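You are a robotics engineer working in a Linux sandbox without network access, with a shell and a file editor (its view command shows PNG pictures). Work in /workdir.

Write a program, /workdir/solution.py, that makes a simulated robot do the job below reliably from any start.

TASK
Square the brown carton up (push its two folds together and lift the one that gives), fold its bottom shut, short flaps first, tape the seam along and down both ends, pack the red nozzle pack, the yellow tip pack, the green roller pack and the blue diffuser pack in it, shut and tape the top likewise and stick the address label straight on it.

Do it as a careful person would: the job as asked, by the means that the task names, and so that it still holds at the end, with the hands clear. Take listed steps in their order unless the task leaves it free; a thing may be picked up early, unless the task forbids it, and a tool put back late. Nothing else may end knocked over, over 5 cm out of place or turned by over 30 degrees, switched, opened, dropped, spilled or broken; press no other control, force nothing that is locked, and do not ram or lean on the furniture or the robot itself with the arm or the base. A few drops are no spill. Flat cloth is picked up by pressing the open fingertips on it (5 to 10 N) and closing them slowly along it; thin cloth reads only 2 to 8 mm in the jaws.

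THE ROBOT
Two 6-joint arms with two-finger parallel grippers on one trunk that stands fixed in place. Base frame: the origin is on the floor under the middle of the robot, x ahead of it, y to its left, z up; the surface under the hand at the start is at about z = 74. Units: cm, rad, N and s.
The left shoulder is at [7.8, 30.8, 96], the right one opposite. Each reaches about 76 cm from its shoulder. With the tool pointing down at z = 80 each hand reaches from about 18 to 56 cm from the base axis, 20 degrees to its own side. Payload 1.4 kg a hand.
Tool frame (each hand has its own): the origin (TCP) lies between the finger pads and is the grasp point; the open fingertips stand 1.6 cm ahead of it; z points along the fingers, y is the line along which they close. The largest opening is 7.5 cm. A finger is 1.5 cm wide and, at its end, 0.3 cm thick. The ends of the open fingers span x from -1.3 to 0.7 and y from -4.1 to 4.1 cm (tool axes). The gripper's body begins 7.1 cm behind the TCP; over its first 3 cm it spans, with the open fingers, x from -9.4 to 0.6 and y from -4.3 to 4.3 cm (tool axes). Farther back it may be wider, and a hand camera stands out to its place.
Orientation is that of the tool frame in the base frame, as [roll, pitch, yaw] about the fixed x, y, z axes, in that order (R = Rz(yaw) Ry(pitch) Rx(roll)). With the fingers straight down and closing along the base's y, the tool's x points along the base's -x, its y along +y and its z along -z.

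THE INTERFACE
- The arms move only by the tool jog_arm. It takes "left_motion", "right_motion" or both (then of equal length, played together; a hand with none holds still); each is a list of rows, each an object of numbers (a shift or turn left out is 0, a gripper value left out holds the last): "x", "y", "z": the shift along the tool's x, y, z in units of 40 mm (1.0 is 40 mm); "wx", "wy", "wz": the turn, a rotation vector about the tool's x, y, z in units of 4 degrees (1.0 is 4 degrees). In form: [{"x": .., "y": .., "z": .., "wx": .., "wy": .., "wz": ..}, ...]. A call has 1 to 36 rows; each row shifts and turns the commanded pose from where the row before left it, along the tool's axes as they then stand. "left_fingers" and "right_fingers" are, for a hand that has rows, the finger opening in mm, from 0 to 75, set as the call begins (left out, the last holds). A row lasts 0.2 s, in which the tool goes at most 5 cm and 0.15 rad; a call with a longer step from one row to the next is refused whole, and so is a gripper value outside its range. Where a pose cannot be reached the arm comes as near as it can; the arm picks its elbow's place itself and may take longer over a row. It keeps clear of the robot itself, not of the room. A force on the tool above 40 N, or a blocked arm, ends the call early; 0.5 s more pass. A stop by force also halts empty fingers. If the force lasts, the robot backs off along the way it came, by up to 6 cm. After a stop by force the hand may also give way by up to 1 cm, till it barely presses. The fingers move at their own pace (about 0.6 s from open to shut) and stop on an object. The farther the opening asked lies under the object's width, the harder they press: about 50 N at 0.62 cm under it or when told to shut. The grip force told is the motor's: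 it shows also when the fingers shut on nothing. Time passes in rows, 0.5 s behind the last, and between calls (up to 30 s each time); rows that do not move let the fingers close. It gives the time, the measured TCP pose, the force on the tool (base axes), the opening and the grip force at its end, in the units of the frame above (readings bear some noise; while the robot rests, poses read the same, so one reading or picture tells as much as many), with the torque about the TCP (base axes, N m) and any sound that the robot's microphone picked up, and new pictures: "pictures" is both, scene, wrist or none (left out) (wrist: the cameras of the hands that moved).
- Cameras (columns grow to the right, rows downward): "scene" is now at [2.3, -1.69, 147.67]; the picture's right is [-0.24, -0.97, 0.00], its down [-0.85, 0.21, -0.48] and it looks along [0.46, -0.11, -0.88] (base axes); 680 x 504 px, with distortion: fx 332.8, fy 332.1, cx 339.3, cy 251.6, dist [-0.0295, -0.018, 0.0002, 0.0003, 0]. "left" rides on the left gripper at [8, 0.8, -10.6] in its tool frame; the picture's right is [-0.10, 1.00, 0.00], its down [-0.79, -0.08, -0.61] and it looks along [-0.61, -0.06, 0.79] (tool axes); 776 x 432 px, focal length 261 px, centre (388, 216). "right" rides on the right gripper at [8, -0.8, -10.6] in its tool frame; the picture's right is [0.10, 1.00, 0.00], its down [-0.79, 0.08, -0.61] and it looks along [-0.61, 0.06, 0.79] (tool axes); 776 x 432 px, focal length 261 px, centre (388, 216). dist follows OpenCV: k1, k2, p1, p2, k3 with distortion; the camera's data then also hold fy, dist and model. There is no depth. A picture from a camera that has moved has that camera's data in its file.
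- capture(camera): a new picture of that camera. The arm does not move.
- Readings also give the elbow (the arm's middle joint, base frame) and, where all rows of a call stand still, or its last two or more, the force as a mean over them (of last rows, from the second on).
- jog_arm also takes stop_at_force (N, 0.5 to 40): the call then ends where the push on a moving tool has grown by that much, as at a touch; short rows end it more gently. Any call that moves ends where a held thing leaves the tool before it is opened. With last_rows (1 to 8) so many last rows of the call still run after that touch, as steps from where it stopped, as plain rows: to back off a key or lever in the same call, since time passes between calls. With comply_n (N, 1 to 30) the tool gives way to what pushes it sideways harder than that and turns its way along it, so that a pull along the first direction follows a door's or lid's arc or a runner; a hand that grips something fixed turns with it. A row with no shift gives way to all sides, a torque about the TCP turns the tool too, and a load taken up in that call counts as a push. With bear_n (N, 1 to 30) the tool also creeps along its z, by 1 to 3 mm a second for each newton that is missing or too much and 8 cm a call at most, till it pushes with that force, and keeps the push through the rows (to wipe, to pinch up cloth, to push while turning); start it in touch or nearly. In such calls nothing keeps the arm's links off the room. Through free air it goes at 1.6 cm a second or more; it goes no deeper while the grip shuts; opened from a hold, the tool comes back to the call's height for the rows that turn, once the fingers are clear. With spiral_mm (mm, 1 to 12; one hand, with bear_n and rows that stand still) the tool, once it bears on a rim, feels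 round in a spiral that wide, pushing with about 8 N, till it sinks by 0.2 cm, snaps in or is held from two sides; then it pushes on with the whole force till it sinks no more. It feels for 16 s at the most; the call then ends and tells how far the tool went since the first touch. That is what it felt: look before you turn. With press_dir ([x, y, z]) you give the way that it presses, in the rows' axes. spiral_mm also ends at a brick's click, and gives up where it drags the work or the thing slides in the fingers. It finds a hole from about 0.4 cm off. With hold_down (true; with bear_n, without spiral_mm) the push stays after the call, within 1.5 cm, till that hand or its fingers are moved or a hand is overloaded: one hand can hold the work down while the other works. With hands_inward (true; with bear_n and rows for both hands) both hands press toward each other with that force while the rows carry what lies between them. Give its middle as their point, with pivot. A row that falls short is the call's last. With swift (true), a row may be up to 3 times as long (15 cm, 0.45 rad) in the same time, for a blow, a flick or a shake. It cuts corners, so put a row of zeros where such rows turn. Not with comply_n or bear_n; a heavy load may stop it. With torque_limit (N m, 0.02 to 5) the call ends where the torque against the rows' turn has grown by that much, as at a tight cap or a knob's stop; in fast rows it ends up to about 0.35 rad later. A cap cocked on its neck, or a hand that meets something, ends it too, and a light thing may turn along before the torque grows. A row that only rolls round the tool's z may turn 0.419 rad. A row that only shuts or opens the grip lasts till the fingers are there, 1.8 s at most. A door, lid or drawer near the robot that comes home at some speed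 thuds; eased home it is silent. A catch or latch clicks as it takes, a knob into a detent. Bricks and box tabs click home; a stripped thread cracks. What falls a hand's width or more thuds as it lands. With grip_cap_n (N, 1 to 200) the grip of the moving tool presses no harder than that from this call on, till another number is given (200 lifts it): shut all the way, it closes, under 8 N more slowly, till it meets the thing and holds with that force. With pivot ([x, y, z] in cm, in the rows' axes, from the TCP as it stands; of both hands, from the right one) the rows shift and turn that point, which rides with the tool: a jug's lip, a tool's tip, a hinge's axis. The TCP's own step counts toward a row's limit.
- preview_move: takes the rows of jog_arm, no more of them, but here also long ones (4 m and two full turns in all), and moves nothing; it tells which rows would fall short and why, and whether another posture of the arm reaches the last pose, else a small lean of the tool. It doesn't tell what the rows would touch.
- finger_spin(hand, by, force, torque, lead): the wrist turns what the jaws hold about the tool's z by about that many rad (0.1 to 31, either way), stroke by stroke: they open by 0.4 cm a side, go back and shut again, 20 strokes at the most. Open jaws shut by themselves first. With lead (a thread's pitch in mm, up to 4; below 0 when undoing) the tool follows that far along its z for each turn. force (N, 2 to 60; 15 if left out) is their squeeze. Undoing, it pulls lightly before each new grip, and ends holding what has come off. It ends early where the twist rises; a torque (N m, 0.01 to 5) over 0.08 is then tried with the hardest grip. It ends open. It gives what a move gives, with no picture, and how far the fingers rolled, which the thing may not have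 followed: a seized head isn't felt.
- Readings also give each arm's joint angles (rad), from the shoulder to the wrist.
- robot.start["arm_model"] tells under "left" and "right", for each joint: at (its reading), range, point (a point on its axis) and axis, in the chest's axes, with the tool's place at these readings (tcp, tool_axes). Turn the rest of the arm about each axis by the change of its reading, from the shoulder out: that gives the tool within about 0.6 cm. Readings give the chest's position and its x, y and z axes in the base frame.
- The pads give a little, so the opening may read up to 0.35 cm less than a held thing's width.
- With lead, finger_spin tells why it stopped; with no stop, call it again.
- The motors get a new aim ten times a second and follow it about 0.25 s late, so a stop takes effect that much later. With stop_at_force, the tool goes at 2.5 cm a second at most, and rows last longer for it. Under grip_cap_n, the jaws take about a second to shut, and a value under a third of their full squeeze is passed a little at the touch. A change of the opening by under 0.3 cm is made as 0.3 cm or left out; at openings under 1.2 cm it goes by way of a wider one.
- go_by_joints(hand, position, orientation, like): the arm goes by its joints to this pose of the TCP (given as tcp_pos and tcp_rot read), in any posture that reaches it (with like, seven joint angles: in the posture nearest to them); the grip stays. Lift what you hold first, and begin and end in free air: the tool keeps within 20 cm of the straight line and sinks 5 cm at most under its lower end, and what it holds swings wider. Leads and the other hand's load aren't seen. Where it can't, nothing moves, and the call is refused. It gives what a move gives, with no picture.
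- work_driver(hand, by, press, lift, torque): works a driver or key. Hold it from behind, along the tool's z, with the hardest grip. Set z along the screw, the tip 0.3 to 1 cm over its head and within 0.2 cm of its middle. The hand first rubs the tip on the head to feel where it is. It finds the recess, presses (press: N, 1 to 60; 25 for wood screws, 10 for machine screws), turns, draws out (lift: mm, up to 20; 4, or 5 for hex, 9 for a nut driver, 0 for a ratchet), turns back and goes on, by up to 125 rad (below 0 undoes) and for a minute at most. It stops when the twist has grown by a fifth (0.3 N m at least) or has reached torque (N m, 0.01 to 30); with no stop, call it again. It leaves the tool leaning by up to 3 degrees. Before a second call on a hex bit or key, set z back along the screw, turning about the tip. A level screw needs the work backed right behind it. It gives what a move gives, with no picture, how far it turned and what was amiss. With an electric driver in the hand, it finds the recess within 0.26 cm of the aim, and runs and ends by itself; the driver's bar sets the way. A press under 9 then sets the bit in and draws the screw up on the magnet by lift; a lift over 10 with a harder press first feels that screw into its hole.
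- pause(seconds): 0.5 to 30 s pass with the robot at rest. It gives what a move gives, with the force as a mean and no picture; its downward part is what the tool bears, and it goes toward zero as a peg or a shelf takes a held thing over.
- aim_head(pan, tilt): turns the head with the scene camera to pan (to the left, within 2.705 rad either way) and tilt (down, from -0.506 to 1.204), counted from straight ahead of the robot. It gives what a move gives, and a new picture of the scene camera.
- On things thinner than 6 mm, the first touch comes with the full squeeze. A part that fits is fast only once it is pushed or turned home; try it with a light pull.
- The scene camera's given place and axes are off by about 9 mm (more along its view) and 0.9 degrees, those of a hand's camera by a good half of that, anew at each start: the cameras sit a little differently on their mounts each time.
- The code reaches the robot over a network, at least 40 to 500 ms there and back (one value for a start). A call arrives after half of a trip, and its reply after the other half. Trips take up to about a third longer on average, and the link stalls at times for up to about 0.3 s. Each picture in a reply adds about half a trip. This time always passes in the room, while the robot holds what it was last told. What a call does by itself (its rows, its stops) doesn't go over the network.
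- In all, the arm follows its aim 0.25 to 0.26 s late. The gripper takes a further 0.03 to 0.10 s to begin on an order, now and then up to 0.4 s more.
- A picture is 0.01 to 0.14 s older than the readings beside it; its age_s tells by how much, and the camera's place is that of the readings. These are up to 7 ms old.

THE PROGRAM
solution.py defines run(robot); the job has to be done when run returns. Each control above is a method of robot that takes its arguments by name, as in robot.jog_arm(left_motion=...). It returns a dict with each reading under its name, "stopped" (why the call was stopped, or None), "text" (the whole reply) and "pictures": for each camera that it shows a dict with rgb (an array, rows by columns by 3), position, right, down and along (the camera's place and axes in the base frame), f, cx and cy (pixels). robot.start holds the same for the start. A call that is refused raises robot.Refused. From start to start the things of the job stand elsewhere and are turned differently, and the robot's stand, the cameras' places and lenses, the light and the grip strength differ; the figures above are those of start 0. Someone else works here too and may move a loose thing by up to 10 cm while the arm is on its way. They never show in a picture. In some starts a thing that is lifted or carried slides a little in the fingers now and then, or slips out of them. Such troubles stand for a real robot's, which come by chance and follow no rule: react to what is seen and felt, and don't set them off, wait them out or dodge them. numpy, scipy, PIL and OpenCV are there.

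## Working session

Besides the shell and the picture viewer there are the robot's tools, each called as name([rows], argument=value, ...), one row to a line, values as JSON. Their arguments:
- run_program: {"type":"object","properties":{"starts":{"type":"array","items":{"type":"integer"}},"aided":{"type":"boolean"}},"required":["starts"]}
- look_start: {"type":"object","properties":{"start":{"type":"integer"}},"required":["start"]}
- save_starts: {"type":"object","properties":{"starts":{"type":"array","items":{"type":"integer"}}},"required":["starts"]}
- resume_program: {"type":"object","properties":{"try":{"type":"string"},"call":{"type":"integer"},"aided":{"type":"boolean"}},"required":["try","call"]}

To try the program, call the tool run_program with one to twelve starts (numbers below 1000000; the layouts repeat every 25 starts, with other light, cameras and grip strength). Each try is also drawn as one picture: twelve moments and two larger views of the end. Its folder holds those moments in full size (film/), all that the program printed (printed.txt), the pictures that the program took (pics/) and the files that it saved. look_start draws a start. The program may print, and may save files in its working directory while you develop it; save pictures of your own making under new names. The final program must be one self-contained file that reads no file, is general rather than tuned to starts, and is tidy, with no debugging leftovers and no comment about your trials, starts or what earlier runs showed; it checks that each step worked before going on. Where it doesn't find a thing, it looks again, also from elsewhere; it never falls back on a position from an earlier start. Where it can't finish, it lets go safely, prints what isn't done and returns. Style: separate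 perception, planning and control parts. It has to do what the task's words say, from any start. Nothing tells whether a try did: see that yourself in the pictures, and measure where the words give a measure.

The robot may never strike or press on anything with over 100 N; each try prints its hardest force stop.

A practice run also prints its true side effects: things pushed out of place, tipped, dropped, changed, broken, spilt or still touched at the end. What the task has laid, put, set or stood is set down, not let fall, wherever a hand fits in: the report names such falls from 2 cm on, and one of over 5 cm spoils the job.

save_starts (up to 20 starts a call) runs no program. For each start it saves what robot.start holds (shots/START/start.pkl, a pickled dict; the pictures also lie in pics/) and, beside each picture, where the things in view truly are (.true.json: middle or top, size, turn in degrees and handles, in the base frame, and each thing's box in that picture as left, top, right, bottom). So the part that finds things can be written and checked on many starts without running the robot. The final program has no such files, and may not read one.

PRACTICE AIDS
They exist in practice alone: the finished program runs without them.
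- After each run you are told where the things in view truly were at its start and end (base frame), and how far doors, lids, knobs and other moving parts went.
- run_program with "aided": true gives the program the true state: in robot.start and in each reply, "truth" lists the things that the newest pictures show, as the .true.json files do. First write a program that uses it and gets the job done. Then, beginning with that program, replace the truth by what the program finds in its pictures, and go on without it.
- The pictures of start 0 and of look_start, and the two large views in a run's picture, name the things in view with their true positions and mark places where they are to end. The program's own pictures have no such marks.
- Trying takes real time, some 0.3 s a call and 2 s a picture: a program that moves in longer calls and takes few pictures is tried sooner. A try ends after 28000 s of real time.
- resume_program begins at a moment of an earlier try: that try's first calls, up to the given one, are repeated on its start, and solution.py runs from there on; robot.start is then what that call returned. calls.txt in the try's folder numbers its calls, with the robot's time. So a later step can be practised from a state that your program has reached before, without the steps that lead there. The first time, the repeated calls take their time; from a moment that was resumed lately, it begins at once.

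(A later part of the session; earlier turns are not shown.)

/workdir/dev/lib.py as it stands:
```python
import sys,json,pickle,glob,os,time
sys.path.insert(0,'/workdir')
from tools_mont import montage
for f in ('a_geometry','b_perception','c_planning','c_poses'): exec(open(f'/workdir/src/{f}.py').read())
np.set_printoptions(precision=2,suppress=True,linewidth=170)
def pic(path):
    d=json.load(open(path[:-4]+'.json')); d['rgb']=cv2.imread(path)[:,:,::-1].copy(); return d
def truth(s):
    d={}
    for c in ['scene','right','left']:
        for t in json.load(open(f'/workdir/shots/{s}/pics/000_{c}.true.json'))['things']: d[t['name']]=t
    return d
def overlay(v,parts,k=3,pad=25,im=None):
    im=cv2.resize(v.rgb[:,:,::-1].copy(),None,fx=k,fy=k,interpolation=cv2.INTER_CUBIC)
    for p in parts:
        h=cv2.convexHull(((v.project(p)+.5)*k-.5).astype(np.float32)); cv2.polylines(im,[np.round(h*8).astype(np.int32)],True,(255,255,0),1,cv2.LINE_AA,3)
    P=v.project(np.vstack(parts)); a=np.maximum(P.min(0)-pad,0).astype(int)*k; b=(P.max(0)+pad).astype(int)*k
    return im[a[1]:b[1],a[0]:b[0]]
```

```bash
cd /workdir/dev && cat t_end.py; python3 t_end.py 108_start0 108_start2 108_start4 108_start12 108_start1 108_start5 108_start6 108_start16 2>&1 | cut -c1-220
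```

```text
from lib import *
import pickle,sys,glob
for run in sys.argv[1:]:
    log=pickle.load(open('../runs/%s/log.pkl'%run,'rb'))
    T={}; out=None
    for n,name,chain,x,aim in log:
        for t in x.get('truth') or []: T[t['name']]=t
        if 'brown carton' not in T or 'red tape gun' not in T: continue
        c=T['brown carton']; up=c['centre'][2]>83
        top=BOTTOM_UP if up else UPRIGHT
        yaw=c['yaw']+90; 
        R=rot_z(yaw); 
        a=vec(*c['centre'][:2],TABLE)
        # wall side
        cen=a+R@vec(7.7,0,0) if up else a-R@vec(7.7,0,0)
        box=Pose(cen,R)
        if 'tape_second_end' in chain and name=='jog_arm':
            if out is None:
                out=box; lp=Pose(np.array(x['left_tcp_pos']),Rotation.from_euler('xyz',x['left_tcp_rot']).as_matrix())
                print(run,n,'top',top,'box',cen[:2].round(1),round(yaw),'hold',(R.T@(spot(lp,*TIP)-cen)).round(1),'F',np.round(x['left_contact_force']))
            d=out.R.T@(box.p-out.p)
            print('    #%d d(%.1f %.1f) yaw %.1f tilt %.1f'%(n,d[0],d[1],yaw-yaw_of(out.R),c['tilt']),'F',(R.T@np.array(x['right_contact_force'])).round(0),x.get('heard') or '')
        elif 'tape_second_end' not in chain: out=None
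108_start0 211 top 17.85 box [45.  -7.4] 62 hold [ 0.1 -3.5 18. ] F [-0. -0. 14.]
    #211 d(0.0 0.0) yaw 0.0 tilt 90.0 F [-2. -1. -5.] 
    #212 d(0.0 0.0) yaw 0.0 tilt 90.0 F [-1. -2. -5.] 
    #213 d(0.0 0.0) yaw 0.0 tilt 90.0 F [ 1. -1. -1.] 
    #214 d(0.0 0.0) yaw 0.0 tilt 90.0 F [-1.  0. -3.] 
    #215 d(0.0 0.0) yaw 0.0 tilt 90.0 F [ 1.  5. -4.] rip
    #217 d(-0.0 -0.8) yaw 0.0 tilt 90.0 F [ 2.  5. -4.] rip
    #218 d(-0.1 -0.9) yaw 0.0 tilt 90.0 F [-2.  5. -3.] 
    #219 d(-0.1 -0.9) yaw 0.0 tilt 90.0 F [ 0.  4. -3.] rip
    #220 d(0.0 -0.9) yaw 0.0 tilt 90.0 F [ 3.  6. -5.] snap
    #221 d(-0.1 -0.9) yaw 0.0 tilt 90.0 F [-2. -1. -5.] 
108_start0 473 top 10.45 box [45.9 -9.9] 64 hold [-0.1 -6.6 10.7] F [ 0. -0. 12.]
    #473 d(0.0 0.0) yaw 0.0 tilt 90.0 F [-4. -1. -6.] 
    #474 d(0.0 0.0) yaw 0.0 tilt 90.0 F [-1.  0. -4.] 
    #475 d(0.0 0.0) yaw 0.0 tilt 90.0 F [ 1. -0. -4.] 
    #476 d(0.0 0.0) yaw 0.0 tilt 90.0 F [ 3.  3. -4.] 
    #477 d(0.0 0.0) yaw 0.0 tilt 90.0 F [ 2.  7. -5.] rip
    #479 d(0.0 0.0) yaw 0.0 tilt 90.0 F [-1.  5. -2.] rip
    #480 d(0.0 0.0) yaw 0.0 tilt 90.0 F [-0.  6. -2.] 
    #481 d(0.0 0.0) yaw 0.0 tilt 90.0 F [-4.  6. -1.] rip
    #482 d(0.0 0.0) yaw 0.0 tilt 90.0 F [ 2.  7. -4.] snap
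    #483 d(0.0 0.0) yaw 0.0 tilt 90.0 F [-2. -1. -4.] 
108_start2 294 top 17.85 box [44.1 -9.7] 54 hold [-0.3 -4.2 18.6] F [-2.  1. 15.]
    #294 d(0.0 0.0) yaw 0.0 tilt 90.0 F [ 0. -2. -2.] 
    #296 d(0.0 0.0) yaw 0.0 tilt 90.0 F [ 0. -2. -2.] 
    #298 d(0.0 0.0) yaw 0.0 tilt 90.0 F [-1. -1. -0.] 
    #300 d(0.0 0.0) yaw 0.0 tilt 90.0 F [-0.  0. -1.] 
    #302 d(0.0 0.0) yaw 0.0 tilt 90.0 F [ 1. -1. -4.] 
    #305 d(0.0 0.0) yaw 0.0 tilt 90.0 F [-1.  1.  4.] rip
    #306 d(0.0 0.0) yaw 0.0 tilt 90.0 F [1. 0. 8.] 
    #307 d(0.0 0.0) yaw 0.0 tilt 90.0 F [1. 0. 9.] 
    #308 d(0.1 -0.0) yaw 0.0 tilt 90.0 F [-1.  2.  8.] rip
    #309 d(0.4 0.0) yaw 0.0 tilt 90.0 F [2. 1. 9.] 
    #310 d(0.4 0.0) yaw 0.0 tilt 90.0 F [-1. -0.  6.] 
    #311 d(0.4 0.0) yaw 0.0 tilt 90.0 F [-1. -1.  5.] rip
    #312 d(0.4 0.0) yaw 0.0 tilt 90.0 F [-4.  1.  3.] 
    #313 d(0.3 -0.3) yaw 0.0 tilt 90.0 F [ 1. -1. -4.] snap
108_start2 397 top 17.85 box [44.7 -9.9] 54 hold [-0.1 -4.7 18.9] F [-1.  0. 15.]
    #397 d(0.0 0.0) yaw 0.0 tilt 90.0 F [-3. -2. -7.] 
    #399 d(0.0 0.0) yaw 0.0 tilt 90.0 F [ 0. -1. -4.] 
    #401 d(0.0 0.0) yaw 0.0 tilt 90.0 F [-1. -0. -4.] 
    #403 d(0.0 0.0) yaw 0.0 tilt 90.0 F [-0. -0. -4.] 
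    #405 d(0.0 0.0) yaw 0.0 tilt 90.0 F [-0. -1. -4.] 
    #408 d(0.0 0.0) yaw 0.0 tilt 90.0 F [-1.  0. -7.] 
    #410 d(0.0 0.0) yaw 0.0 tilt 90.0 F [-2.  2. -4.] 
    #412 d(0.0 0.0) yaw 0.0 tilt 90.0 F [ 1.  2. -2.] 
    #414 d(0.0 0.0) yaw 0.0 tilt 90.0 F [-0.  1. -4.] 
    #416 d(0.0 0.0) yaw 0.0 tilt 90.0 F [-2.  4. -7.] snap
    #418 d(0.0 0.0) yaw 0.0 tilt 90.0 F [-1. -0. -5.] 
108_start4 274 top 17.85 box [37.4 -6.7] 62 hold [-0.4 -1.5 18.8] F [-1.  1. 18.]
    #274 d(0.0 0.0) yaw 0.0 tilt 90.0 F [-1.  0. -3.] 
    #275 d(0.0 0.0) yaw 0.0 tilt 90.0 F [-1. -2. -5.] 
    #276 d(0.0 0.0) yaw 0.0 tilt 90.0 F [-1. -2. -4.] 
    #277 d(0.0 0.0) yaw 0.0 tilt 90.0 F [-1. -2. -4.] 
    #278 d(0.0 0.0) yaw 0.0 tilt 90.0 F [ 0. -2. -4.] 
    #280 d(0.0 0.0) yaw 0.0 tilt 90.0 F [-0. -1. -4.] 
    #281 d(0.0 0.0) yaw 0.0 tilt 90.0 F [-0. -2. -5.] 
    #282 d(0.0 0.0) yaw 0.0 tilt 90.0 F [-0. -1. -3.] 
    #283 d(0.0 0.0) yaw 0.0 tilt 90.0 F [ 2.  6. -2.] 
    #284 d(0.0 0.0) yaw 0.0 tilt 90.0 F [-0.  3. -6.] snap
    #285 d(0.0 0.0) yaw 0.0 tilt 90.0 F [-1. -2. -4.] 
108_start4 356 top 17.85 box [37.4 -6.8] 62 hold [-0.3 -1.7 18.8] F [ 1.  0. 18.]
    #356 d(0.0 0.0) yaw 0.0 tilt 90.0 F [-1. -2. -5.] 
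    #357 d(0.0 0.0) yaw 0.0 tilt 90.0 F [-1. -1. -5.] 
    #358 d(0.0 0.0) yaw 0.0 tilt 90.0 F [-0. -1. -3.] 
    #359 d(0.0 0.0) yaw 0.0 tilt 90.0 F [ 1.  1. -3.] 
    #360 d(0.0 0.0) yaw 0.0 tilt 90.0 F [ 1.  6. -3.] rip
    #362 d(0.0 0.0) yaw 0.0 tilt 90.0 F [-0.  7. -3.] rip
    #363 d(0.0 0.0) yaw 0.0 tilt 90.0 F [-0.  4. -2.] rip
    #364 d(0.0 0.0) yaw 0.0 tilt 90.0 F [-1.  3. -2.] 
    #365 d(-0.1 -0.0) yaw 0.0 tilt 90.0 F [ 0.  5. -5.] snap
    #366 d(-0.1 -0.0) yaw 0.0 tilt 90.0 F [ 0.  1. -2.] 
108_start12 203 top 17.85 box [45.2 -7.1] 60 hold [ 0.8 -2.5 17.5] F [ 1. -1. 14.]
    #203 d(0.0 0.0) yaw 0.0 tilt 90.0 F [-1. -1. -6.] 
    #204 d(0.0 0.0) yaw 0.0 tilt 90.0 F [-0. -0. -5.] 
    #205 d(0.0 0.0) yaw 0.0 tilt 90.0 F [ 0.  1. -3.] 
    #206 d(0.0 0.0) yaw 0.0 tilt 90.0 F [-0.  1. -2.] 
    #207 d(-0.2 -1.0) yaw 1.0 tilt 90.0 F [ 3.  7. -3.] rip
    #209 d(-0.2 -1.0) yaw 1.0 tilt 90.0 F [ 1.  6. -3.] rip
    #210 d(-0.2 -1.0) yaw 1.0 tilt 90.0 F [ 1.  4. -1.] 
    #211 d(-0.2 -1.0) yaw 1.0 tilt 90.0 F [ 0.  5. -2.] rip
    #212 d(-0.2 -1.0) yaw 1.0 tilt 90.0 F [-0.  5. -5.] 
    #213 d(-0.5 -2.0) yaw 4.0 tilt 90.0 F [ 0.  5. -4.] snap
    #214 d(-0.5 -2.0) yaw 4.0 tilt 90.0 F [-2. -2. -3.] 
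108_start12 436 top 10.45 box [46.5 -4.1] 66 hold [ 0.4 -2.1 10.3] F [-1. -0. 15.]
    #436 d(0.0 0.0) yaw 0.0 tilt 90.0 F [ 3.  2. -4.] 
    #437 d(0.0 0.0) yaw 0.0 tilt 90.0 F [-1. -1. -5.] 
    #438 d(0.0 0.0) yaw 0.0 tilt 90.0 F [ 0. -0. -4.] 
    #439 d(0.0 0.0) yaw 0.0 tilt 90.0 F [ 0.  0. -4.] 
    #440 d(0.0 0.0) yaw 0.0 tilt 90.0 F [ 0.  6. -4.] rip
    #442 d(0.0 0.0) yaw 0.0 tilt 90.0 F [-1.  6. -1.] rip
    #443 d(0.0 0.0) yaw 0.0 tilt 90.0 F [ 0.  7. -2.] 
    #444 d(0.0 0.0) yaw 0.0 tilt 90.0 F [-0.  5. -2.] rip
    #445 d(0.0 0.0) yaw 0.0 tilt 90.0 F [-0.  5. -8.] 
    #446 d(0.0 0.0) yaw 0.0 tilt 90.0 F [ 2.  7. -5.] snap
    #447 d(0.0 0.0) yaw 0.0 tilt 90.0 F [-3. -1. -6.] 
108_start1 203 top 17.85 box [46.4 -8.1] 55 hold [-0.2 -1.6 18.2] F [-2.  0. 15.]
    #203 d(0.0 0.0) yaw 0.0 tilt 90.0 F [-2. -0. -6.] 
    #204 d(0.0 0.0) yaw 0.0 tilt 90.0 F [-2. -1. -4.] 
    #205 d(0.0 0.0) yaw 0.0 tilt 90.0 F [ 0.  0. -3.] 
    #206 d(0.0 0.0) yaw 0.0 tilt 90.0 F [ 0.  0. -4.] 
    #207 d(0.0 0.0) yaw 0.0 tilt 90.0 F [-1.  5. -2.] rip
    #209 d(0.0 0.0) yaw 0.0 tilt 90.0 F [ 1.  6. -2.] rip
    #210 d(0.0 0.0) yaw 0.0 tilt 90.0 F [-1.  4. -1.] rip
    #211 d(0.0 0.0) yaw 0.0 tilt 90.0 F [-1.  5. -2.] 
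    #212 d(0.0 0.0) yaw 0.0 tilt 90.0 F [ 1.  4. -5.] 
    #213 d(0.1 -0.0) yaw 0.0 tilt 90.0 F [-3.  5. -4.] snap
    #214 d(0.1 -0.1) yaw 0.0 tilt 90.0 F [-2. -0. -6.] 
108_start5 238 top 17.85 box [42.1 -8.8] 64 hold [-0.5 -2.3 18.4] F [-1. -0. 18.]
    #238 d(0.0 0.0) yaw 0.0 tilt 90.0 F [ 0. -0. -5.] 
    #239 d(0.0 0.0) yaw 0.0 tilt 90.0 F [-1. -1. -3.] 
    #240 d(0.0 0.0) yaw 0.0 tilt 90.0 F [-0.  2. -3.] 
    #241 d(0.0 0.0) yaw 0.0 tilt 90.0 F [ 2.  2. -4.] 
    #242 d(0.0 0.0) yaw 0.0 tilt 90.0 F [-1.  5. -2.] rip
    #244 d(-0.1 -0.0) yaw 0.0 tilt 90.0 F [-1.  6. -2.] rip
    #245 d(-0.1 -0.0) yaw 0.0 tilt 90.0 F [-0.  5. -2.] 
    #246 d(-0.1 -0.0) yaw 0.0 tilt 90.0 F [-3.  4. -2.] rip
    #247 d(-0.1 -0.0) yaw 0.0 tilt 90.0 F [-0.  6. -4.] 
    #248 d(0.0 0.0) yaw 0.0 tilt 90.0 F [ 0.  4. -2.] snap
    #249 d(-0.1 -0.0) yaw 0.0 tilt 90.0 F [-0. -1. -6.] 
108_start5 467 top 10.45 box [42.8 -9.4] 65 hold [-0.2 -1.3 10.9] F [-0. -0. 19.]
    #467 d(0.0 0.0) yaw 0.0 tilt 90.0 F [-0. -0. -5.] 
    #468 d(0.0 0.0) yaw 0.0 tilt 90.0 F [-1. -0. -4.] 
    #469 d(0.0 0.0) yaw 0.0 tilt 90.0 F [ 0.  1. -3.] 
    #470 d(0.0 0.0) yaw 0.0 tilt 90.0 F [ 0.  1. -3.] 
    #471 d(0.0 0.0) yaw 0.0 tilt 90.0 F [-1.  2. -3.] 
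    #473 d(0.0 0.0) yaw 0.0 tilt 90.0 F [ 1.  6. -4.] rip
    #474 d(0.0 0.0) yaw 0.0 tilt 90.0 F [ 1.  5. -3.] 
    #475 d(0.0 0.0) yaw 0.0 tilt 90.0 F [-0.  5. -1.] rip
    #476 d(0.0 0.0) yaw 0.0 tilt 90.0 F [ 2.  5. -7.] 
    #477 d(0.0 0.0) yaw 0.0 tilt 90.0 F [ 1.  6. -6.] snap
    #478 d(0.0 0.0) yaw 0.0 tilt 90.0 F [-4. -2. -5.] 
108_start6 229 top 17.85 box [44.9 -6.8] 63 hold [ 0.5 -4.1 18.4] F [-1.  1. 15.]
    #229 d(0.0 0.0) yaw 0.0 tilt 90.0 F [ 2.  0. -4.] 
    #230 d(0.0 0.0) yaw 0.0 tilt 90.0 F [-2. -4. -5.] 
    #231 d(0.0 0.0) yaw 0.0 tilt 90.0 F [ 0.  0. -3.] 
    #232 d(0.0 0.0) yaw 0.0 tilt 90.0 F [ 1.  2. -3.] 
    #233 d(0.0 0.0) yaw 0.0 tilt 90.0 F [ 1.  5. -2.] rip
    #235 d(0.0 0.0) yaw 0.0 tilt 90.0 F [-1.  3. -1.] 
    #236 d(0.0 0.0) yaw 0.0 tilt 90.0 F [ 0.  6. -2.] 
    #237 d(0.0 0.0) yaw 0.0 tilt 90.0 F [-2.  3. -3.] 
    #238 d(0.0 0.0) yaw 0.0 tilt 90.0 F [-0.  7. -1.] snap
    #239 d(-0.1 -0.0) yaw 0.0 tilt 90.0 F [-2. -2. -5.] 
108_start6 309 top 17.85 box [44.9 -6.9] 63 hold [ 0.4 -4.  18.3] F [ 0.  0. 15.]
    #309 d(0.0 0.0) yaw 0.0 tilt 90.0 F [-0.  1. -3.] 
    #310 d(0.0 0.0) yaw 0.0 tilt 90.0 F [-1. -1. -4.] 
    #311 d(0.0 0.0) yaw 0.0 tilt 90.0 F [ 2.  1. -4.] 
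    #312 d(0.0 0.0) yaw 0.0 tilt 90.0 F [ 0. -0. -3.] 
    #313 d(0.0 0.0) yaw 0.0 tilt 90.0 F [ 1.  4. -2.] rip
    #315 d(0.0 0.0) yaw 0.0 tilt 90.0 F [ 3.  7. -2.] 
    #316 d(0.0 0.0) yaw 0.0 tilt 90.0 F [-1.  4. -2.] 
    #317 d(0.0 0.0) yaw 0.0 tilt 90.0 F [ 0.  4. -2.] 
    #318 d(0.0 0.0) yaw 0.0 tilt 90.0 F [-0.  5. -4.] snap
    #319 d(-0.1 -0.0) yaw 0.0 tilt 90.0 F [-1. -2. -1.] 
108_start6 390 top 17.85 box [44.9 -6.9] 63 hold [ 0.4 -4.  18.4] F [ 1.  0. 15.]
    #390 d(0.0 0.0) yaw 0.0 tilt 90.0 F [-1.  0. -5.] 
    #391 d(0.0 0.0) yaw 0.0 tilt 90.0 F [-4. -1. -6.] 
    #392 d(0.0 0.0) yaw 0.0 tilt 90.0 F [-0. -1. -3.] 
    #393 d(0.0 0.0) yaw 0.0 tilt 90.0 F [ 1.  1. -5.] 
    #394 d(0.0 0.0) yaw 0.0 tilt 90.0 F [ 1.  5. -4.] rip
    #396 d(0.0 -0.1) yaw 0.0 tilt 90.0 F [-4.  6. -4.] 
    #397 d(0.0 -0.1) yaw 0.0 tilt 90.0 F [ 1.  6. -2.] 
    #398 d(0.0 -0.1) yaw 0.0 tilt 90.0 F [-0.  7. -1.] 
    #399 d(-0.1 -0.0) yaw 0.0 tilt 90.0 F [-0.  5. -8.] snap
    #400 d(-0.2 -0.1) yaw 0.0 tilt 90.0 F [-2. -2. -4.] 
108_start6 471 top 17.85 box [44.9 -7.1] 63 hold [ 0.5 -6.9 18.3] F [ 0. -0. 12.]
    #471 d(0.0 0.0) yaw 0.0 tilt 90.0 F [-0.  0. -6.] 
    #472 d(0.0 0.0) yaw 0.0 tilt 90.0 F [-1. -1. -4.] 
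    #473 d(0.0 0.0) yaw 0.0 tilt 90.0 F [ 0.  0. -2.] 
    #474 d(0.0 0.0) yaw 0.0 tilt 90.0 F [ 4.  3. -4.] 
    #475 d(-0.0 -0.4) yaw 0.0 tilt 90.0 F [ 2.  5. -3.] rip
    #477 d(-0.0 -0.6) yaw 0.0 tilt 90.0 F [-3.  6. -2.] rip
    #478 d(-0.7 -0.8) yaw 4.0 tilt 90.0 F [ 0.  5. -2.] 
    #479 d(-0.7 -0.8) yaw 4.0 tilt 90.0 F [-0.  4. -2.] 
    #480 d(-0.7 -0.8) yaw 4.0 tilt 90.0 F [ 1.  5. -6.] 
    #481 d(-0.6 -0.9) yaw 4.0 tilt 90.0 F [-1.  6. -7.] snap
    #482 d(-0.7 -0.9) yaw 4.0 tilt 90.0 F [-3. -1. -6.] 
108_start6 838 top 10.45 box [47.  -2.7] 63 hold [-0.5 -5.3 11. ] F [-1.  1. 15.]
    #838 d(0.0 0.0) yaw 0.0 tilt 90.0 F [-0.  0. -4.] 
    #839 d(0.0 0.0) yaw 0.0 tilt 90.0 F [-2. -1. -4.] 
    #840 d(0.0 0.0) yaw 0.0 tilt 90.0 F [ 0.  1. -1.] 
    #841 d(0.0 0.0) yaw 0.0 tilt 90.0 F [ 0.  0. -4.] 
    #842 d(0.0 0.0) yaw 0.0 tilt 90.0 F [ 0.  6. -3.] rip
    #844 d(0.0 0.0) yaw 0.0 tilt 90.0 F [ 2.  5. -4.] rip
    #845 d(0.0 0.0) yaw 0.0 tilt 90.0 F [-0.  5. -2.] 
    #846 d(0.0 0.0) yaw 0.0 tilt 90.0 F [-0.  5. -2.] rip
    #847 d(0.0 0.0) yaw 0.0 tilt 90.0 F [ 1.  5. -7.] snap
    #848 d(0.0 0.0) yaw 0.0 tilt 90.0 F [ 0. -0. -4.] 
108_start16 223 top 17.85 box [48.4 -3.8] 56 hold [ 0.6 -0.3 18.1] F [-1.  0. 16.]
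    #223 d(0.0 0.0) yaw 0.0 tilt 90.0 F [-4. -4. -2.] 
    #225 d(-0.1 -0.1) yaw 0.0 tilt 90.0 F [-5. -3. -4.] 
    #227 d(-0.1 -0.1) yaw 0.0 tilt 90.0 F [-7. -7. -2.] 
    #229 d(-0.1 -0.1) yaw 0.0 tilt 90.0 F [-5. -3. -2.] rip
    #231 d(-0.1 -0.1) yaw 0.0 tilt 90.0 F [-4. -3. -0.] rip
    #234 d(-0.1 -0.1) yaw 0.0 tilt 90.0 F [-3. -1.  1.] 
    #235 d(-0.1 -0.1) yaw 0.0 tilt 90.0 F [-0.  0.  4.] 
    #236 d(-0.1 -0.1) yaw 0.0 tilt 90.0 F [-1.  1.  5.] 
    #237 d(0.0 0.0) yaw 0.0 tilt 90.0 F [-0.  2.  5.] 
    #238 d(0.0 0.0) yaw 0.0 tilt 90.0 F [-1.  2.  6.] 
    #239 d(0.1 -0.1) yaw 0.0 tilt 90.0 F [1. 3. 3.] 
    #240 d(0.1 -0.1) yaw 0.0 tilt 90.0 F [1. 4. 4.] 
    #241 d(0.1 -0.1) yaw 0.0 tilt 90.0 F [-3.  5.  4.] 
    #242 d(-0.2 -0.0) yaw 0.0 tilt 90.0 F [ 1.  1. -6.] snap
108_start16 312 top 17.85 box [49.1 -4.2] 56 hold [ 0.3 -0.2 18.1] F [ 0. -1. 16.]
    #312 d(0.0 0.0) yaw 0.0 tilt 90.0 F [-3. -2. -2.] 
    #314 d(0.0 0.0) yaw 0.0 tilt 90.0 F [-3. -4. -3.] 
    #316 d(0.0 0.0) yaw 0.0 tilt 90.0 F [-8. -9. -1.] 
    #318 d(0.0 0.0) yaw 0.0 tilt 90.0 F [-7. -7. -1.] 
    #320 d(0.0 0.0) yaw 0.0 tilt 90.0 F [-4. -2. -0.] rip
    #323 d(0.0 0.0) yaw 0.0 tilt 90.0 F [-1.  1.  3.] 
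    #324 d(0.0 0.0) yaw 0.0 tilt 90.0 F [-2. -1.  5.] 
    #325 d(0.0 0.0) yaw 0.0 tilt 90.0 F [-1.  0.  7.] 
    #326 d(0.0 0.0) yaw 0.0 tilt 90.0 F [3. 2. 4.] 
    #327 d(0.1 0.1) yaw 0.0 tilt 90.0 F [1. 2. 5.] 
    #328 d(0.1 0.1) yaw 0.0 tilt 90.0 F [-0.  1.  4.] 
    #329 d(0.1 0.1) yaw 0.0 tilt 90.0 F [1. 4. 4.] 
    #330 d(0.1 0.1) yaw 0.0 tilt 90.0 F [-2.  7.  3.] 
    #331 d(-0.1 -0.1) yaw 0.0 tilt 90.0 F [-2.  0. -6.] snap
108_start16 401 top 17.85 box [49.3 -4.2] 56 hold [ 0.3 -0.2 18.1] F [-0. -0. 15.]
    #401 d(0.0 0.0) yaw 0.0 tilt 90.0 F [-4. -4. -2.] 
    #403 d(-0.1 -0.1) yaw 0.0 tilt 90.0 F [-4. -4. -2.] 
    #405 d(-0.1 -0.1) yaw 0.0 tilt 90.0 F [-6. -5. -2.] 
    #407 d(-0.1 -0.1) yaw 0.0 tilt 90.0 F [-9. -7. -1.] rip
    #409 d(-0.1 -0.1) yaw 0.0 tilt 90.0 F [-3. -1. -0.] 
    #412 d(-0.1 -0.1) yaw 0.0 tilt 90.0 F [-4.  0.  1.] 
    #413 d(-0.1 -0.1) yaw 0.0 tilt 90.0 F [-2.  0.  4.] 
    #414 d(0.0 0.0) yaw 0.0 tilt 90.0 F [0. 1. 6.] 
    #415 d(0.0 0.0) yaw 0.0 tilt 90.0 F [0. 2. 4.] 
    #416 d(0.0 0.0) yaw 0.0 tilt 90.0 F [0. 1. 2.] 
    #417 d(0.0 0.0) yaw 0.0 tilt 90.0 F [1. 2. 2.] 
    #418 d(0.0 0.0) yaw 0.0 tilt 90.0 F [1. 5. 1.] 
    #419 d(0.0 0.0) yaw 0.0 tilt 90.0 F [-3.  7.  5.] snap
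    #420 d(-0.2 -0.0) yaw 0.0 tilt 90.0 F [ 1.  0. -3.] 
108_start16 490 top 17.85 box [49.4 -4.3] 56 hold [ 0.4 -0.3 18.1] F [ 1. -0. 16.]
    #490 d(0.0 0.0) yaw 0.0 tilt 90.0 F [-3. -6. -2.] 
    #492 d(0.0 0.0) yaw 0.0 tilt 90.0 F [-4. -4. -3.] 
    #494 d(0.0 0.0) yaw 0.0 tilt 90.0 F [-7. -4. -3.] 
    #496 d(0.0 0.0) yaw 0.0 tilt 90.0 F [-5. -4. -0.] 
    #498 d(0.0 0.0) yaw 0.0 tilt 90.0 F [-3. -2. -1.] rip
    #501 d(0.0 0.0) yaw 0.0 tilt 90.0 F [-4. -1.  1.] 
    #502 d(0.0 0.0) yaw 0.0 tilt 90.0 F [-0.  0.  4.] 
    #503 d(0.0 0.0) yaw 0.0 tilt 90.0 F [-0.  1.  6.] 
    #504 d(0.1 0.1) yaw 0.0 tilt 90.0 F [-5.  1.  3.] 
    #505 d(0.1 0.1) yaw 0.0 tilt 90.0 F [-1.  2.  2.] 
    #506 d(0.1 0.1) yaw 0.0 tilt 90.0 F [0. 2. 5.] 
    #507 d(0.1 0.1) yaw 0.0 tilt 90.0 F [-0.  4.  4.] 
    #508 d(0.1 0.1) yaw 0.0 tilt 90.0 F [-4.  6.  2.] 
    #509 d(-0.1 0.0) yaw 0.0 tilt 90.0 F [ 2. -1. -2.] snap
```

```bash
cd /workdir/dev && ls; cat wrap.py | head -120; grep -n "GUN_\|ROLLER\|WALL\b\|TAPE_DOWN\|LINING" ../src/[a-c]*.py | cut -c1-220
```

```text
cam.py
col.py
ctl0.py
dry.sh
drysim.py
e1.py
e10.py
e11.py
e12.py
e13.py
e14.py
e15.py
e16.py
e17.py
e18.py
e19.py
e2.py
e20.py
e21.py
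e22.py
e23.py
e24.py
e25.py
e26.py
e27.py
e28.py
e29.py
e3.py
e30.py
e31.py
e32.py
e4.py
e5.py
e6.py
e7.py
e8.py
e9.py
flaps.py
flat.py
force.py
kin.py
lag.py
last.py
layouts.py
lib.py
lib2.py
list.py
names.py
off.py
p5.py
reach1.py
reach2.py
reach3.py
reach4.py
reach5.py
reach6.py
reach7.py
reach8.py
rig.py
roller.py
s_clamp.py
s_fold.py
s_label.py
s_pack.py
s_pinch.py
s_roll.py
s_roll2.py
s_tape.py
show.py
survey.py
t1.py
t10.py
t2.py
t20.py
t3.py
t4.py
t5.py
t6.py
t7.py
t8.py
t9.py
t_aside.py
t_blk.py
t_cap.py
t_cup.py
t_end.py
t_face.py
t_face2.py
t_far.py
t_flaps.py
t_fold.py
t_g.py
t_h.py
t_h2.py
t_help.py
t_hold.py
t_lag.py
t_meet.py
t_nip.py
t_nip2.py
t_p.py
t_p2.py
t_pinch.py
t_place.py
t_plough.py
t_plough2.py
t_roll.py
t_roll2.py
t_roller.py
t_scan.py
t_short.py
t_strip.py
t_tape_rule.py
t_tmp.py
top.py
txt.py
walls.py
wrap.py
x1.py
x2.py
x20.py
x21.py
x3.py
x30.py
x31.py
x32.py
x4.py
x_anchor.py
x_blk.py
xt.py


# ---------------------------------------------------------------- development wrapper
import re, pickle, sys, base64, traceback, time as _time
np.set_printoptions(precision=1, suppress=True, linewidth=200)
STOP_AFTER = None
RESUME = None
FORMS = {id(FLAT): ("FLAT",), id(LYING): ("LYING",)}
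_KEEP = []
def _described(f):
    def g(*a):
        form = f(*a); _KEEP.append(form); FORMS[id(form)] = (f.__name__, a); return form
    return g
tube_form, standing_form, shut_form = _described(tube_form), _described(standing_form), _described(shut_form)
_trace = open("trace.txt", "w")
def note(*a):
    print(*a, file=_trace, flush=True)
def _chain():
    f, names = sys._getframe(2), []
    while f:
        n = f.f_code.co_name
        if n not in ("send", "<genexpr>", "<lambda>", "attempt", "run", "<module>", "call", "_attempt", "_w", "<listcomp>", "<dictcomp>") and "solution" in f.f_code.co_filename: names.append(n)
        f = f.f_back
    return "<".join(names[:4])
def _short(name):
    name = name.replace("brown carton", "C").replace("address ", "").replace("red tape ", "")
    if "flap" in name: w = name.split(); return w[1][0] + w[2][0].upper()
    if "left wall" in name: return "th"
    if "pack" in name: return name.split()[0]
    return name
class Proxy:
    def __init__(s, robot):
        s.robot, s.start, s.Refused, s.n, s.T, s.log, s.pics, s.shown, s.cpu = robot, robot.start, robot.Refused, 0, {}, [], 0, {}, _time.process_time()
        s.arms = None; s.t = 0
    def __getattr__(s, name):
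        def call(**k):
            cpu = _time.process_time() - s.cpu
            try: x = getattr(s.robot, name)(**k)
            except s.Refused as e:
                note("REFUSED", _chain(), e); raise
            s.cpu = _time.process_time()
            s.n += 1; s.t = x.get("time_s", s.t)
            line = "#%d %.0f %s%s" % (s.n, s.t, _chain(), " cpu%.0f" % cpu if cpu > 3 else "")
            if x.get("pictures"): s.pics += len(x["pictures"]); line += " PIC"
            for h in SIDES:
                if h + "_motion" in k:
                    line += " %s%s F%s g%.1f" % (h[0].upper(), np.array(x[h + "_tcp_pos"]), np.round(x[h + "_contact_force"]).astype(int), x[h + "_finger_gap"])
            if x.get("stopped"): line += " STOPPED " + str(x["stopped"])
            if "out of reach" in x.get("text", ""): line += " SHORT"
            if x.get("heard"): line += " HEARD " + str(x["heard"])
            for t in x.get("truth") or []:
                key = _short(t["name"]); s.T[key] = t
                if "wall" in key or "inside" in key: continue
                v = np.array([t["now"] / 3.0]) if "now" in t else np.r_[np.array(t.get("centre", t.get("top"))) * 3, t.get("yaw", 0) / 2, t.get("tilt", 0) / 2]
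                if key not in s.shown or np.abs(v - s.shown[key]).max() > 1:
                    s.shown[key] = v
                    line += " | %s=%s" % (key, "%.0f" % t["now"] if "now" in t else "%s,%.0f,t%.0f" % (np.array(t.get("centre", t.get("top"))), t.get("yaw", 0), t.get("tilt", 0)))
            note(re.sub(r"\[ +", "[", re.sub(r" +", " ", line)))
            s.log.append((s.n, name, _chain(), {k: v for k, v in x.items() if k != "pictures"}, s.arms and {h: tuple(a) for h, a in s.arms.aim.items()}))
            return x
        return call
def true_box(proxy):
    t = proxy.T["C"]; return np.array(t["centre"]), t["yaw"], t["tilt"]
def _frame(f): return "(%.1f,%.1f,%.0f)" % (f.p[0], f.p[1], yaw_of(f.R))
_expect = expect
def expect(c, t):
    if not c: note("TROUBLE", t, "@", sys._getframe(1).f_code.co_name, "<", sys._getframe(2).f_code.co_name)
    return _expect(c, t)
def _logged(name):
    f = globals()[name]
    def _w(*a, **k):
        r = f(*a, **k)
        note("   ", name, k.get("name", a[1] if len(a) > 1 and isinstance(a[1], str) else ""), "%s misfit %.2f seen %.2f" % (_frame(r.values) + str(r.values.size) if isinstance(r.values, Pack) else r.values, r.misfit, r.seen) if isinstance(r, Fit) else r)
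        return r
    globals()[name] = _w
for _n in ("find_carton", "find_flat_carton", "find_pack", "find_gun", "find_label", "find_pack_below", "find_roller", "taped_share", "find_stuck_label", "top_face", "find_roller_end", "shows_inside"):
    _logged(_n)
def _plain(x):
    if isinstance(x, Form): return ("@form", FORMS[id(x)])
    if isinstance(x, tuple) and hasattr(x, "_fields"): return ("@nt", type(x).__name__, [_plain(v) for v in x])
    if isinstance(x, np.ndarray): return ("@np", x.tolist(), x.shape)
    if isinstance(x, (list, tuple)): return ("@" + type(x).__name__, [_plain(v) for v in x])
    if isinstance(x, dict): return ("@dict", {k: _plain(v) for k, v in x.items()})
    if isinstance(x, np.generic): return x.item()
    return x
def _full(x):
    if not isinstance(x, tuple): return x
    if x[0] == "@form": return globals()[x[1][0]](*x[1][1]) if len(x[1]) > 1 else globals()[x[1][0]]
    if x[0] == "@nt": return globals()[x[1]](*[_full(v) for v in x[2]])
    if x[0] == "@np": return np.array(x[1], float).reshape(x[2])
    if x[0] == "@dict": return {k: _full(v) for k, v in x[1].items()}
    return {"@list": list, "@tuple": tuple}[x[0]](_full(v) for v in x[1])
def _state(job):
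    skip = ("arms", "eyes", "bench", "robot", "reply")
    return _plain({k: {a: b for a, b in vars(o).items() if a not in skip and not callable(b)} for k, o in (("job", job), ("arms", job.arms), ("eyes", job.eyes), ("bench", job.bench))})
def run(robot):
    proxy = Proxy(robot); job = Job(proxy); proxy.arms = job.arms
    steps, first, states = job.steps(), 0, {}
    if RESUME:
        first, proxy.n, state, reply = pickle.loads(base64.b64decode(RESUME))
        for k, o in (("job", job), ("arms", job.arms), ("eyes", job.eyes), ("bench", job.bench)): vars(o).update(_full(state)[k])
        job.arms.reply = reply
    result = "DONE"
    def keep(key, number):
        states[key] = (number, proxy.n, _state(job), {k: v for k, v in job.arms.reply.items() if k not in ("pictures", "truth")})
        pickle.dump(states, open("states.pkl", "wb"))
    attempt = job.attempt
    def _attempt(step, *a, **k):
        keep("c%d" % proxy.n, -1); note("--- attempt", step.__name__, "at call", proxy.n); return attempt(step, *a, **k)
    job.attempt = _attempt; steps = job.steps(); job.keep = lambda: (keep("c%d" % proxy.n, -1), note("--- kept at call", proxy.n))
    if "experiment" in globals(): steps, first = [("experiment", lambda: experiment(job, proxy))], 0
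    try:
        for number, (name, step) in list(enumerate(steps))[first:]:
            note("=== STEP", number, name, "at call", proxy.n)
            keep(number, number)
            if STOP_AFTER is not None and number > STOP_AFTER: result = "HALTED before " + name; break
            try: step()
            except Trouble as trouble:
                result = "FAILED %s: %s" % (name, trouble)
                with contextlib.suppress(Trouble): job.free_hands()
../src/a_geometry.py:265:FOLD_BRACED, FOLD_GIVING, SHORT_WALL = 11.0, -26.0, 15.0
../src/a_geometry.py:283:# The tape gun: x runs from the handle to the roller, z along the roll's axis; lying, its middle is at GUN_HEIGHT.
../src/a_geometry.py:284:GUN_HEIGHT, TAPE_WIDTH = 2.9, 4.8
../src/a_geometry.py:285:GUN_ROLL, ROLL_RADIUS = vec(3.75, 0.85, 0.0), 5.4
../src/a_geometry.py:286:GUN_ROLLER, ROLLER_RADIUS = vec(14.15, -5.05, 0.0), 1.2
../src/a_geometry.py:287:GUN_HANDLE = Block(vec(-8.7, -1.75, 0.0), np.eye(3), vec(6.3, 1.3, 1.1))
../src/b_perception.py:239:    parts = cylinder(GUN_ROLL, ROLL_RADIUS, TAPE_WIDTH / 2), corners(GUN_HANDLE)
../src/b_perception.py:240:    return [spot(frame, 0, 0, GUN_HEIGHT) + part @ frame.R.T for part in parts]
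../src/b_perception.py:313:    middles = [p for p in view.patches(filled_in(view.coloured("tape") > 0.5), TABLE + GUN_HEIGHT, 60, 250) if within(table, p)]
../src/b_perception.py:337:    over = -SHORT_WALL * cos(lean)
../src/b_perception.py:338:    size = 2 * HALF_TUBE, 2 * HALF_LENGTH + abs(over), 0.7 + SHORT_WALL * sin(lean)
../src/b_perception.py:388:    strip = np.vstack([cylinder(GUN_ROLLER, ROLLER_RADIUS, TAPE_WIDTH / 2), [(7.5, -2.2, z) for z in (-2.4, 2.4)]])
../src/b_perception.py:389:    parts = strip, cylinder(GUN_ROLL, ROLL_RADIUS, TAPE_WIDTH / 2), corners(GUN_HANDLE)
../src/b_perception.py:393:        return [spot(gun, *GUN_ROLLER) + vec(*values[:2], 0) + (part - GUN_ROLLER) @ turned.T for part in parts]
../src/c_poses.py:76:def fold_arc(angle, radius=SHORT_WALL):
../src/c_poses.py:78:    return vec(0.0, SHORT_WALL - radius * cos(angle), radius * sin(angle) - 0.5)
../src/c_poses.py:415:GUN_GRASP = Pose(vec(-5.8, -1.75, -0.8), pointing(-12, 180))
../src/c_poses.py:416:GUN_MIDDLE, GUN_WEIGHT = vec(2.2, -1.0, 0.0), 5.0
../src/c_poses.py:417:GUN_BALLS = np.array([(3.75 + 3 * cos(a), 0.85 + 3 * sin(a), 0, 3.0) for a in range(0, 360, 60)] + [(11.5, -2.8, 0, 2.8)]
../src/c_poses.py:419:GUN_IN_HAND = np.column_stack([(GUN_BALLS[:, :3] - GUN_GRASP.p) @ GUN_GRASP.R, GUN_BALLS[:, 3]])
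../src/c_poses.py:420:WALL = HALF_LENGTH + ROLLER_RADIUS
../src/c_poses.py:423:TAPE_DOWN = {BOTTOM_UP: 5.2, UPRIGHT: 4.5}
../src/c_poses.py:426:LINING_UP = (-17.5, -2.0, -3)
../src/c_poses.py:430:    return Pose(spot(gun, *(GUN_GRASP.p + UP * (GUN_HEIGHT + height))), gun.R @ GUN_GRASP.R)
../src/c_poses.py:435:    return bearing("right", pose, (spot(pose, *(GUN_MIDDLE - GUN_GRASP.p) @ GUN_GRASP.R), UP * GUN_WEIGHT))
../src/c_poses.py:459:    ends = [Pose(spot(frame, *GUN_ROLL), frame.R) for frame in (start, goal)]
../src/c_poses.py:460:    return [Pose(spot(frame, *-GUN_ROLL), frame.R) for frame in sweep(*ends)]
../src/c_poses.py:492:    places = [shifted(turned_about(gun, GUN_ROLL, turn), vec(x, y, 0)) for x in range(-24, 13, 3) for y in range(-18, 19, 3)
../src/c_poses.py:495:                    lambda place: 0.004 * norm(spot(place, *GUN_ROLL) - spot(gun, *GUN_ROLL)) + 0.0012 * angle_between(place.R, gun.R), blocks, table)
../src/c_poses.py:504:def taping_pose(box, at, lean, roller=GUN_ROLLER, force=None):
../src/c_poses.py:510:    pose = Pose(point + R @ (GUN_GRASP.p - roller), R @ GUN_GRASP.R)
../src/c_poses.py:513:    return bearing("right", pose, (point + R @ (GUN_MIDDLE - roller), UP * GUN_WEIGHT), (point, box.R @ vec(0, *force)))
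../src/c_poses.py:516:def taping_course(box, top, roller=GUN_ROLLER):
../src/c_poses.py:518:    first = (LINING_UP, (-WALL - 3.5, -5.5, -10), (-WALL - 1.5, 1.2, -10), (-4.0, 1.2, 0))
../src/c_poses.py:519:    second = ((8.0, 1.2, 52), (WALL + 1.5, 2.0, 52), (WALL, -5.5, 52), (WALL, -5.5, 20), (WALL + 4.0, -5.0, 20))
../src/c_poses.py:533:        gun = np.column_stack([right.p + GUN_IN_HAND[:, :3] @ right.R.T, GUN_IN_HAND[:, 3]])
../src/c_poses.py:548:    gun_hand = np.vstack([hand_balls("right", 2.6), GUN_IN_HAND])
```

```bash
cd /workdir && cat src/d_control.py
```

```text
# =====================================================================================================================
# Control: moving the soft arms and the head, and the steps of the job.
# =====================================================================================================================

class Trouble(Exception):
    """A step did not work."""


def expect(condition, trouble):
    """Passes on what holds, and raises Trouble for what does not."""
    if not condition:
        raise Trouble(trouble)
    return condition


class Arms:
    """Keeps the commanded pose of both hands and turns tool poses into the robot's rows."""

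    def __init__(self, robot):
        self.robot = robot
        self.reply = robot.start
        self.aim = {side: self.pose(side) for side in SIDES}
        self.load = {side: np.zeros((0, 4)) for side in SIDES}
        self.heard = ""

    def pose(self, side):
        turn = Rotation.from_euler("xyz", self.reply[side + "_tcp_rot"]).as_matrix()
        return Pose(np.array(self.reply[side + "_tcp_pos"], float), turn)

    def point(self, side, offset=TIP):
        return spot(self.pose(side), *offset)

    def opening(self, side):
        return float(self.reply[side + "_finger_gap"])

    def hand(self, side):
        return np.vstack([hand_balls(side, round(self.opening(side), 1)), self.load[side]])

    def lagging(self, side, goal):
        """The command for a goal close by, given how far the hand lags behind its command here."""
        now, aim = self.pose(side), self.aim[side]
        return Pose(goal.p + aim.p - now.p, aim.R @ now.R.T @ goal.R)

    def send(self, paths, fingers, options):
        """One call of the robot. Returns whether the hands were sent all the way."""
        call = dict(options)
        ways = {side: [self.aim[side]] + path for side, path in paths.items()}
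        for side, way in ways.items():
            steps = [np.r_[a.R.T @ (b.p - a.p), np.degrees(turn_of(a.R.T @ b.R))] / 4.0 for a, b in zip(way, way[1:])]
            call[side + "_motion"] = [dict(zip(("x", "y", "z", "wx", "wy", "wz"), map(float, step))) for step in steps]
        call.update({side + "_fingers": float(np.clip(10 * value, 0, 75)) for side, value in fingers.items()})
        try:
            self.reply = self.robot.jog_arm(**call)
        except self.robot.Refused as refusal:
            raise Trouble(f"a move was refused: {refusal}") from refusal
        self.heard += str(self.reply.get("heard") or "")
        stopped, short = self.reply["stopped"], "out of reach" in self.reply["text"]
        for side, way in ways.items():
            self.aim[side] = self.anchor(side) if stopped or short else way[-1]
        expect(not stopped, f"a move was stopped: {stopped}")
        return not short

    def anchor(self, side):
        """Where a call has ended early, the robot's own aim is not known; a move by joints to where the hand stands sets it anew."""
        pose = within_reach(side, self.pose(side))
        with contextlib.suppress(self.robot.Refused):
            self.reply = self.robot.go_by_joints(hand=side, position=pose.p.tolist(), orientation=Rotation.from_matrix(pose.R).as_euler("xyz").tolist(),
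                                                 like=np.insert(solve_joints(side, pose)[0], 2, 0.0).tolist())
        return pose

    def move(self, goals, step=1.0, turn=3.5, fingers=None, wait=0, **options):
        """Moves hands in step along straight lines through their goals, at most step cm and turn degrees a row."""
        goals = {side: goal if isinstance(goal, list) else [goal] for side, goal in goals.items()}
        at = {side: self.aim[side] for side in goals}
        paths = {side: [] for side in goals}
        for k in range(max(map(len, goals.values()))):
            to = {side: within_reach(side, goal[min(k, len(goal) - 1)]) for side, goal in goals.items()}
            count = 1 + int(max(max(norm(to[s].p - at[s].p) / step, angle_between(at[s].R, to[s].R) / turn) for s in to))
            for side in to:
                paths[side] += [between(at[side], to[side], (i + 1) / count) for i in range(count)]
            at = to
        paths = {side: path + path[-1:] * wait for side, path in paths.items()}
        return all(self.send({side: path[first:first + 36] for side, path in paths.items()}, fingers or {}, options)
                   for first in range(0, max(map(len, paths.values())), 36))

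    def grip(self, side, opening, force=200.0):
        self.move({side: self.aim[side]}, fingers={side: opening}, wait=3, grip_cap_n=force)

    def let_go(self, side, opening):
        self.load[side] = np.zeros((0, 4))
        self.grip(side, opening)

    def settle(self, goals, fingers=None, tolerance=0.3):
        """Takes out what the hands lag behind their goals, and sets the fingers meanwhile."""
        for _ in range(3):
            again = {}
            for side, goal in goals.items():
                now, aim, goal = self.pose(side), self.aim[side], within_reach(side, goal)
                if norm(goal.p - now.p) > tolerance or side in (fingers or {}):
                    again[side] = Pose(aim.p + np.clip(goal.p - now.p, -1.5, 1.5), between(now, goal, 0.7).R @ now.R.T @ aim.R)
            if again:
                self.move(again, fingers=fingers, wait=1 if fingers else 0)
            fingers = None

    def travel(self, goals, blocks, keep=2.5, shut=True):
        """Brings hands to their goals by ways that keep clear of the blocks and of each other; empty hands shut."""
        goals = {side: goal for side, goal in goals.items() if not alike(goal, self.aim[side], 0.05, 0.2)}
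        hands = {side: self.hand(side) for side in SIDES}
        ways = {}
        for order in itertools.permutations(goals):
            at, ways = dict(self.aim), {}
            for side in order:
                beside = arm_balls(other(side), at[other(side)], hands[other(side)])
                ways[side], at[side] = plan_travel(side, at[side], goals[side], hands[side], blocks, beside, keep), goals[side]
            if all(ways.values()):
                break
        expect(all(ways.values()), "there is no free way for a hand")
        both = len(ways) == 2 and in_step(ways, hands)
        for part in [both] if both else [{side: way} for side, way in ways.items()]:
            fingers = {side: 0.0 for side in part if shut and not len(self.load[side]) and self.opening(side) > 0.2
                       and clearance(arm_balls(side, self.pose(side), hands[side]), blocks) > 0.5}
            expect(self.move(part, step=4.8, turn=8.2, fingers=fingers), "a hand fell short on its way")

    def pause(self, seconds):
        self.reply = self.robot.pause(seconds=seconds)


class Eyes:
    """Takes pictures and finds the things in them."""

    HEAD_POSES = ((0.0, 1.0), (-0.45, 0.95), (0.35, 1.0))

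    def __init__(self, robot, arms):
        self.robot, self.arms = robot, arms
        self.mount, self.head = np.zeros(6), None

    def picture(self, head):
        if head == self.head:
            return self.robot.capture(camera="scene")["pictures"]["scene"]
        self.head = head
        return self.robot.aim_head(pan=head[0], tilt=head[1])["pictures"]["scene"]

    def calibrate(self):
        heads = ((-0.75, 1.1), (0.0, 1.2), (0.75, 1.1), (0.0, 0.65), self.HEAD_POSES[0])
        self.mount = calibrate_head([self.picture(head) for head in heads][::-1])

    def scene(self, head=HEAD_POSES[0]):
        hiding = [arm_balls(side, self.arms.pose(side), hand_balls(side, round(self.arms.opening(side), 1))) for side in SIDES]
        return View(self.picture(head), self.mount, np.vstack(hiding))

    def hand(self, side):
        return View(self.robot.capture(camera=side)["pictures"][side])

    def find(self, finders):
        """The fits of those things that are found, each by its finder; for what is missed the head looks again, turned."""
        found = {}
        for head in self.HEAD_POSES:
            if len(found) < len(finders):
                view = self.scene(head)
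                fits = {name: finder(view) for name, finder in finders.items() if name not in found}
                found.update({name: fit.values for name, fit in fits.items() if trusted(fit)})
        return found
```

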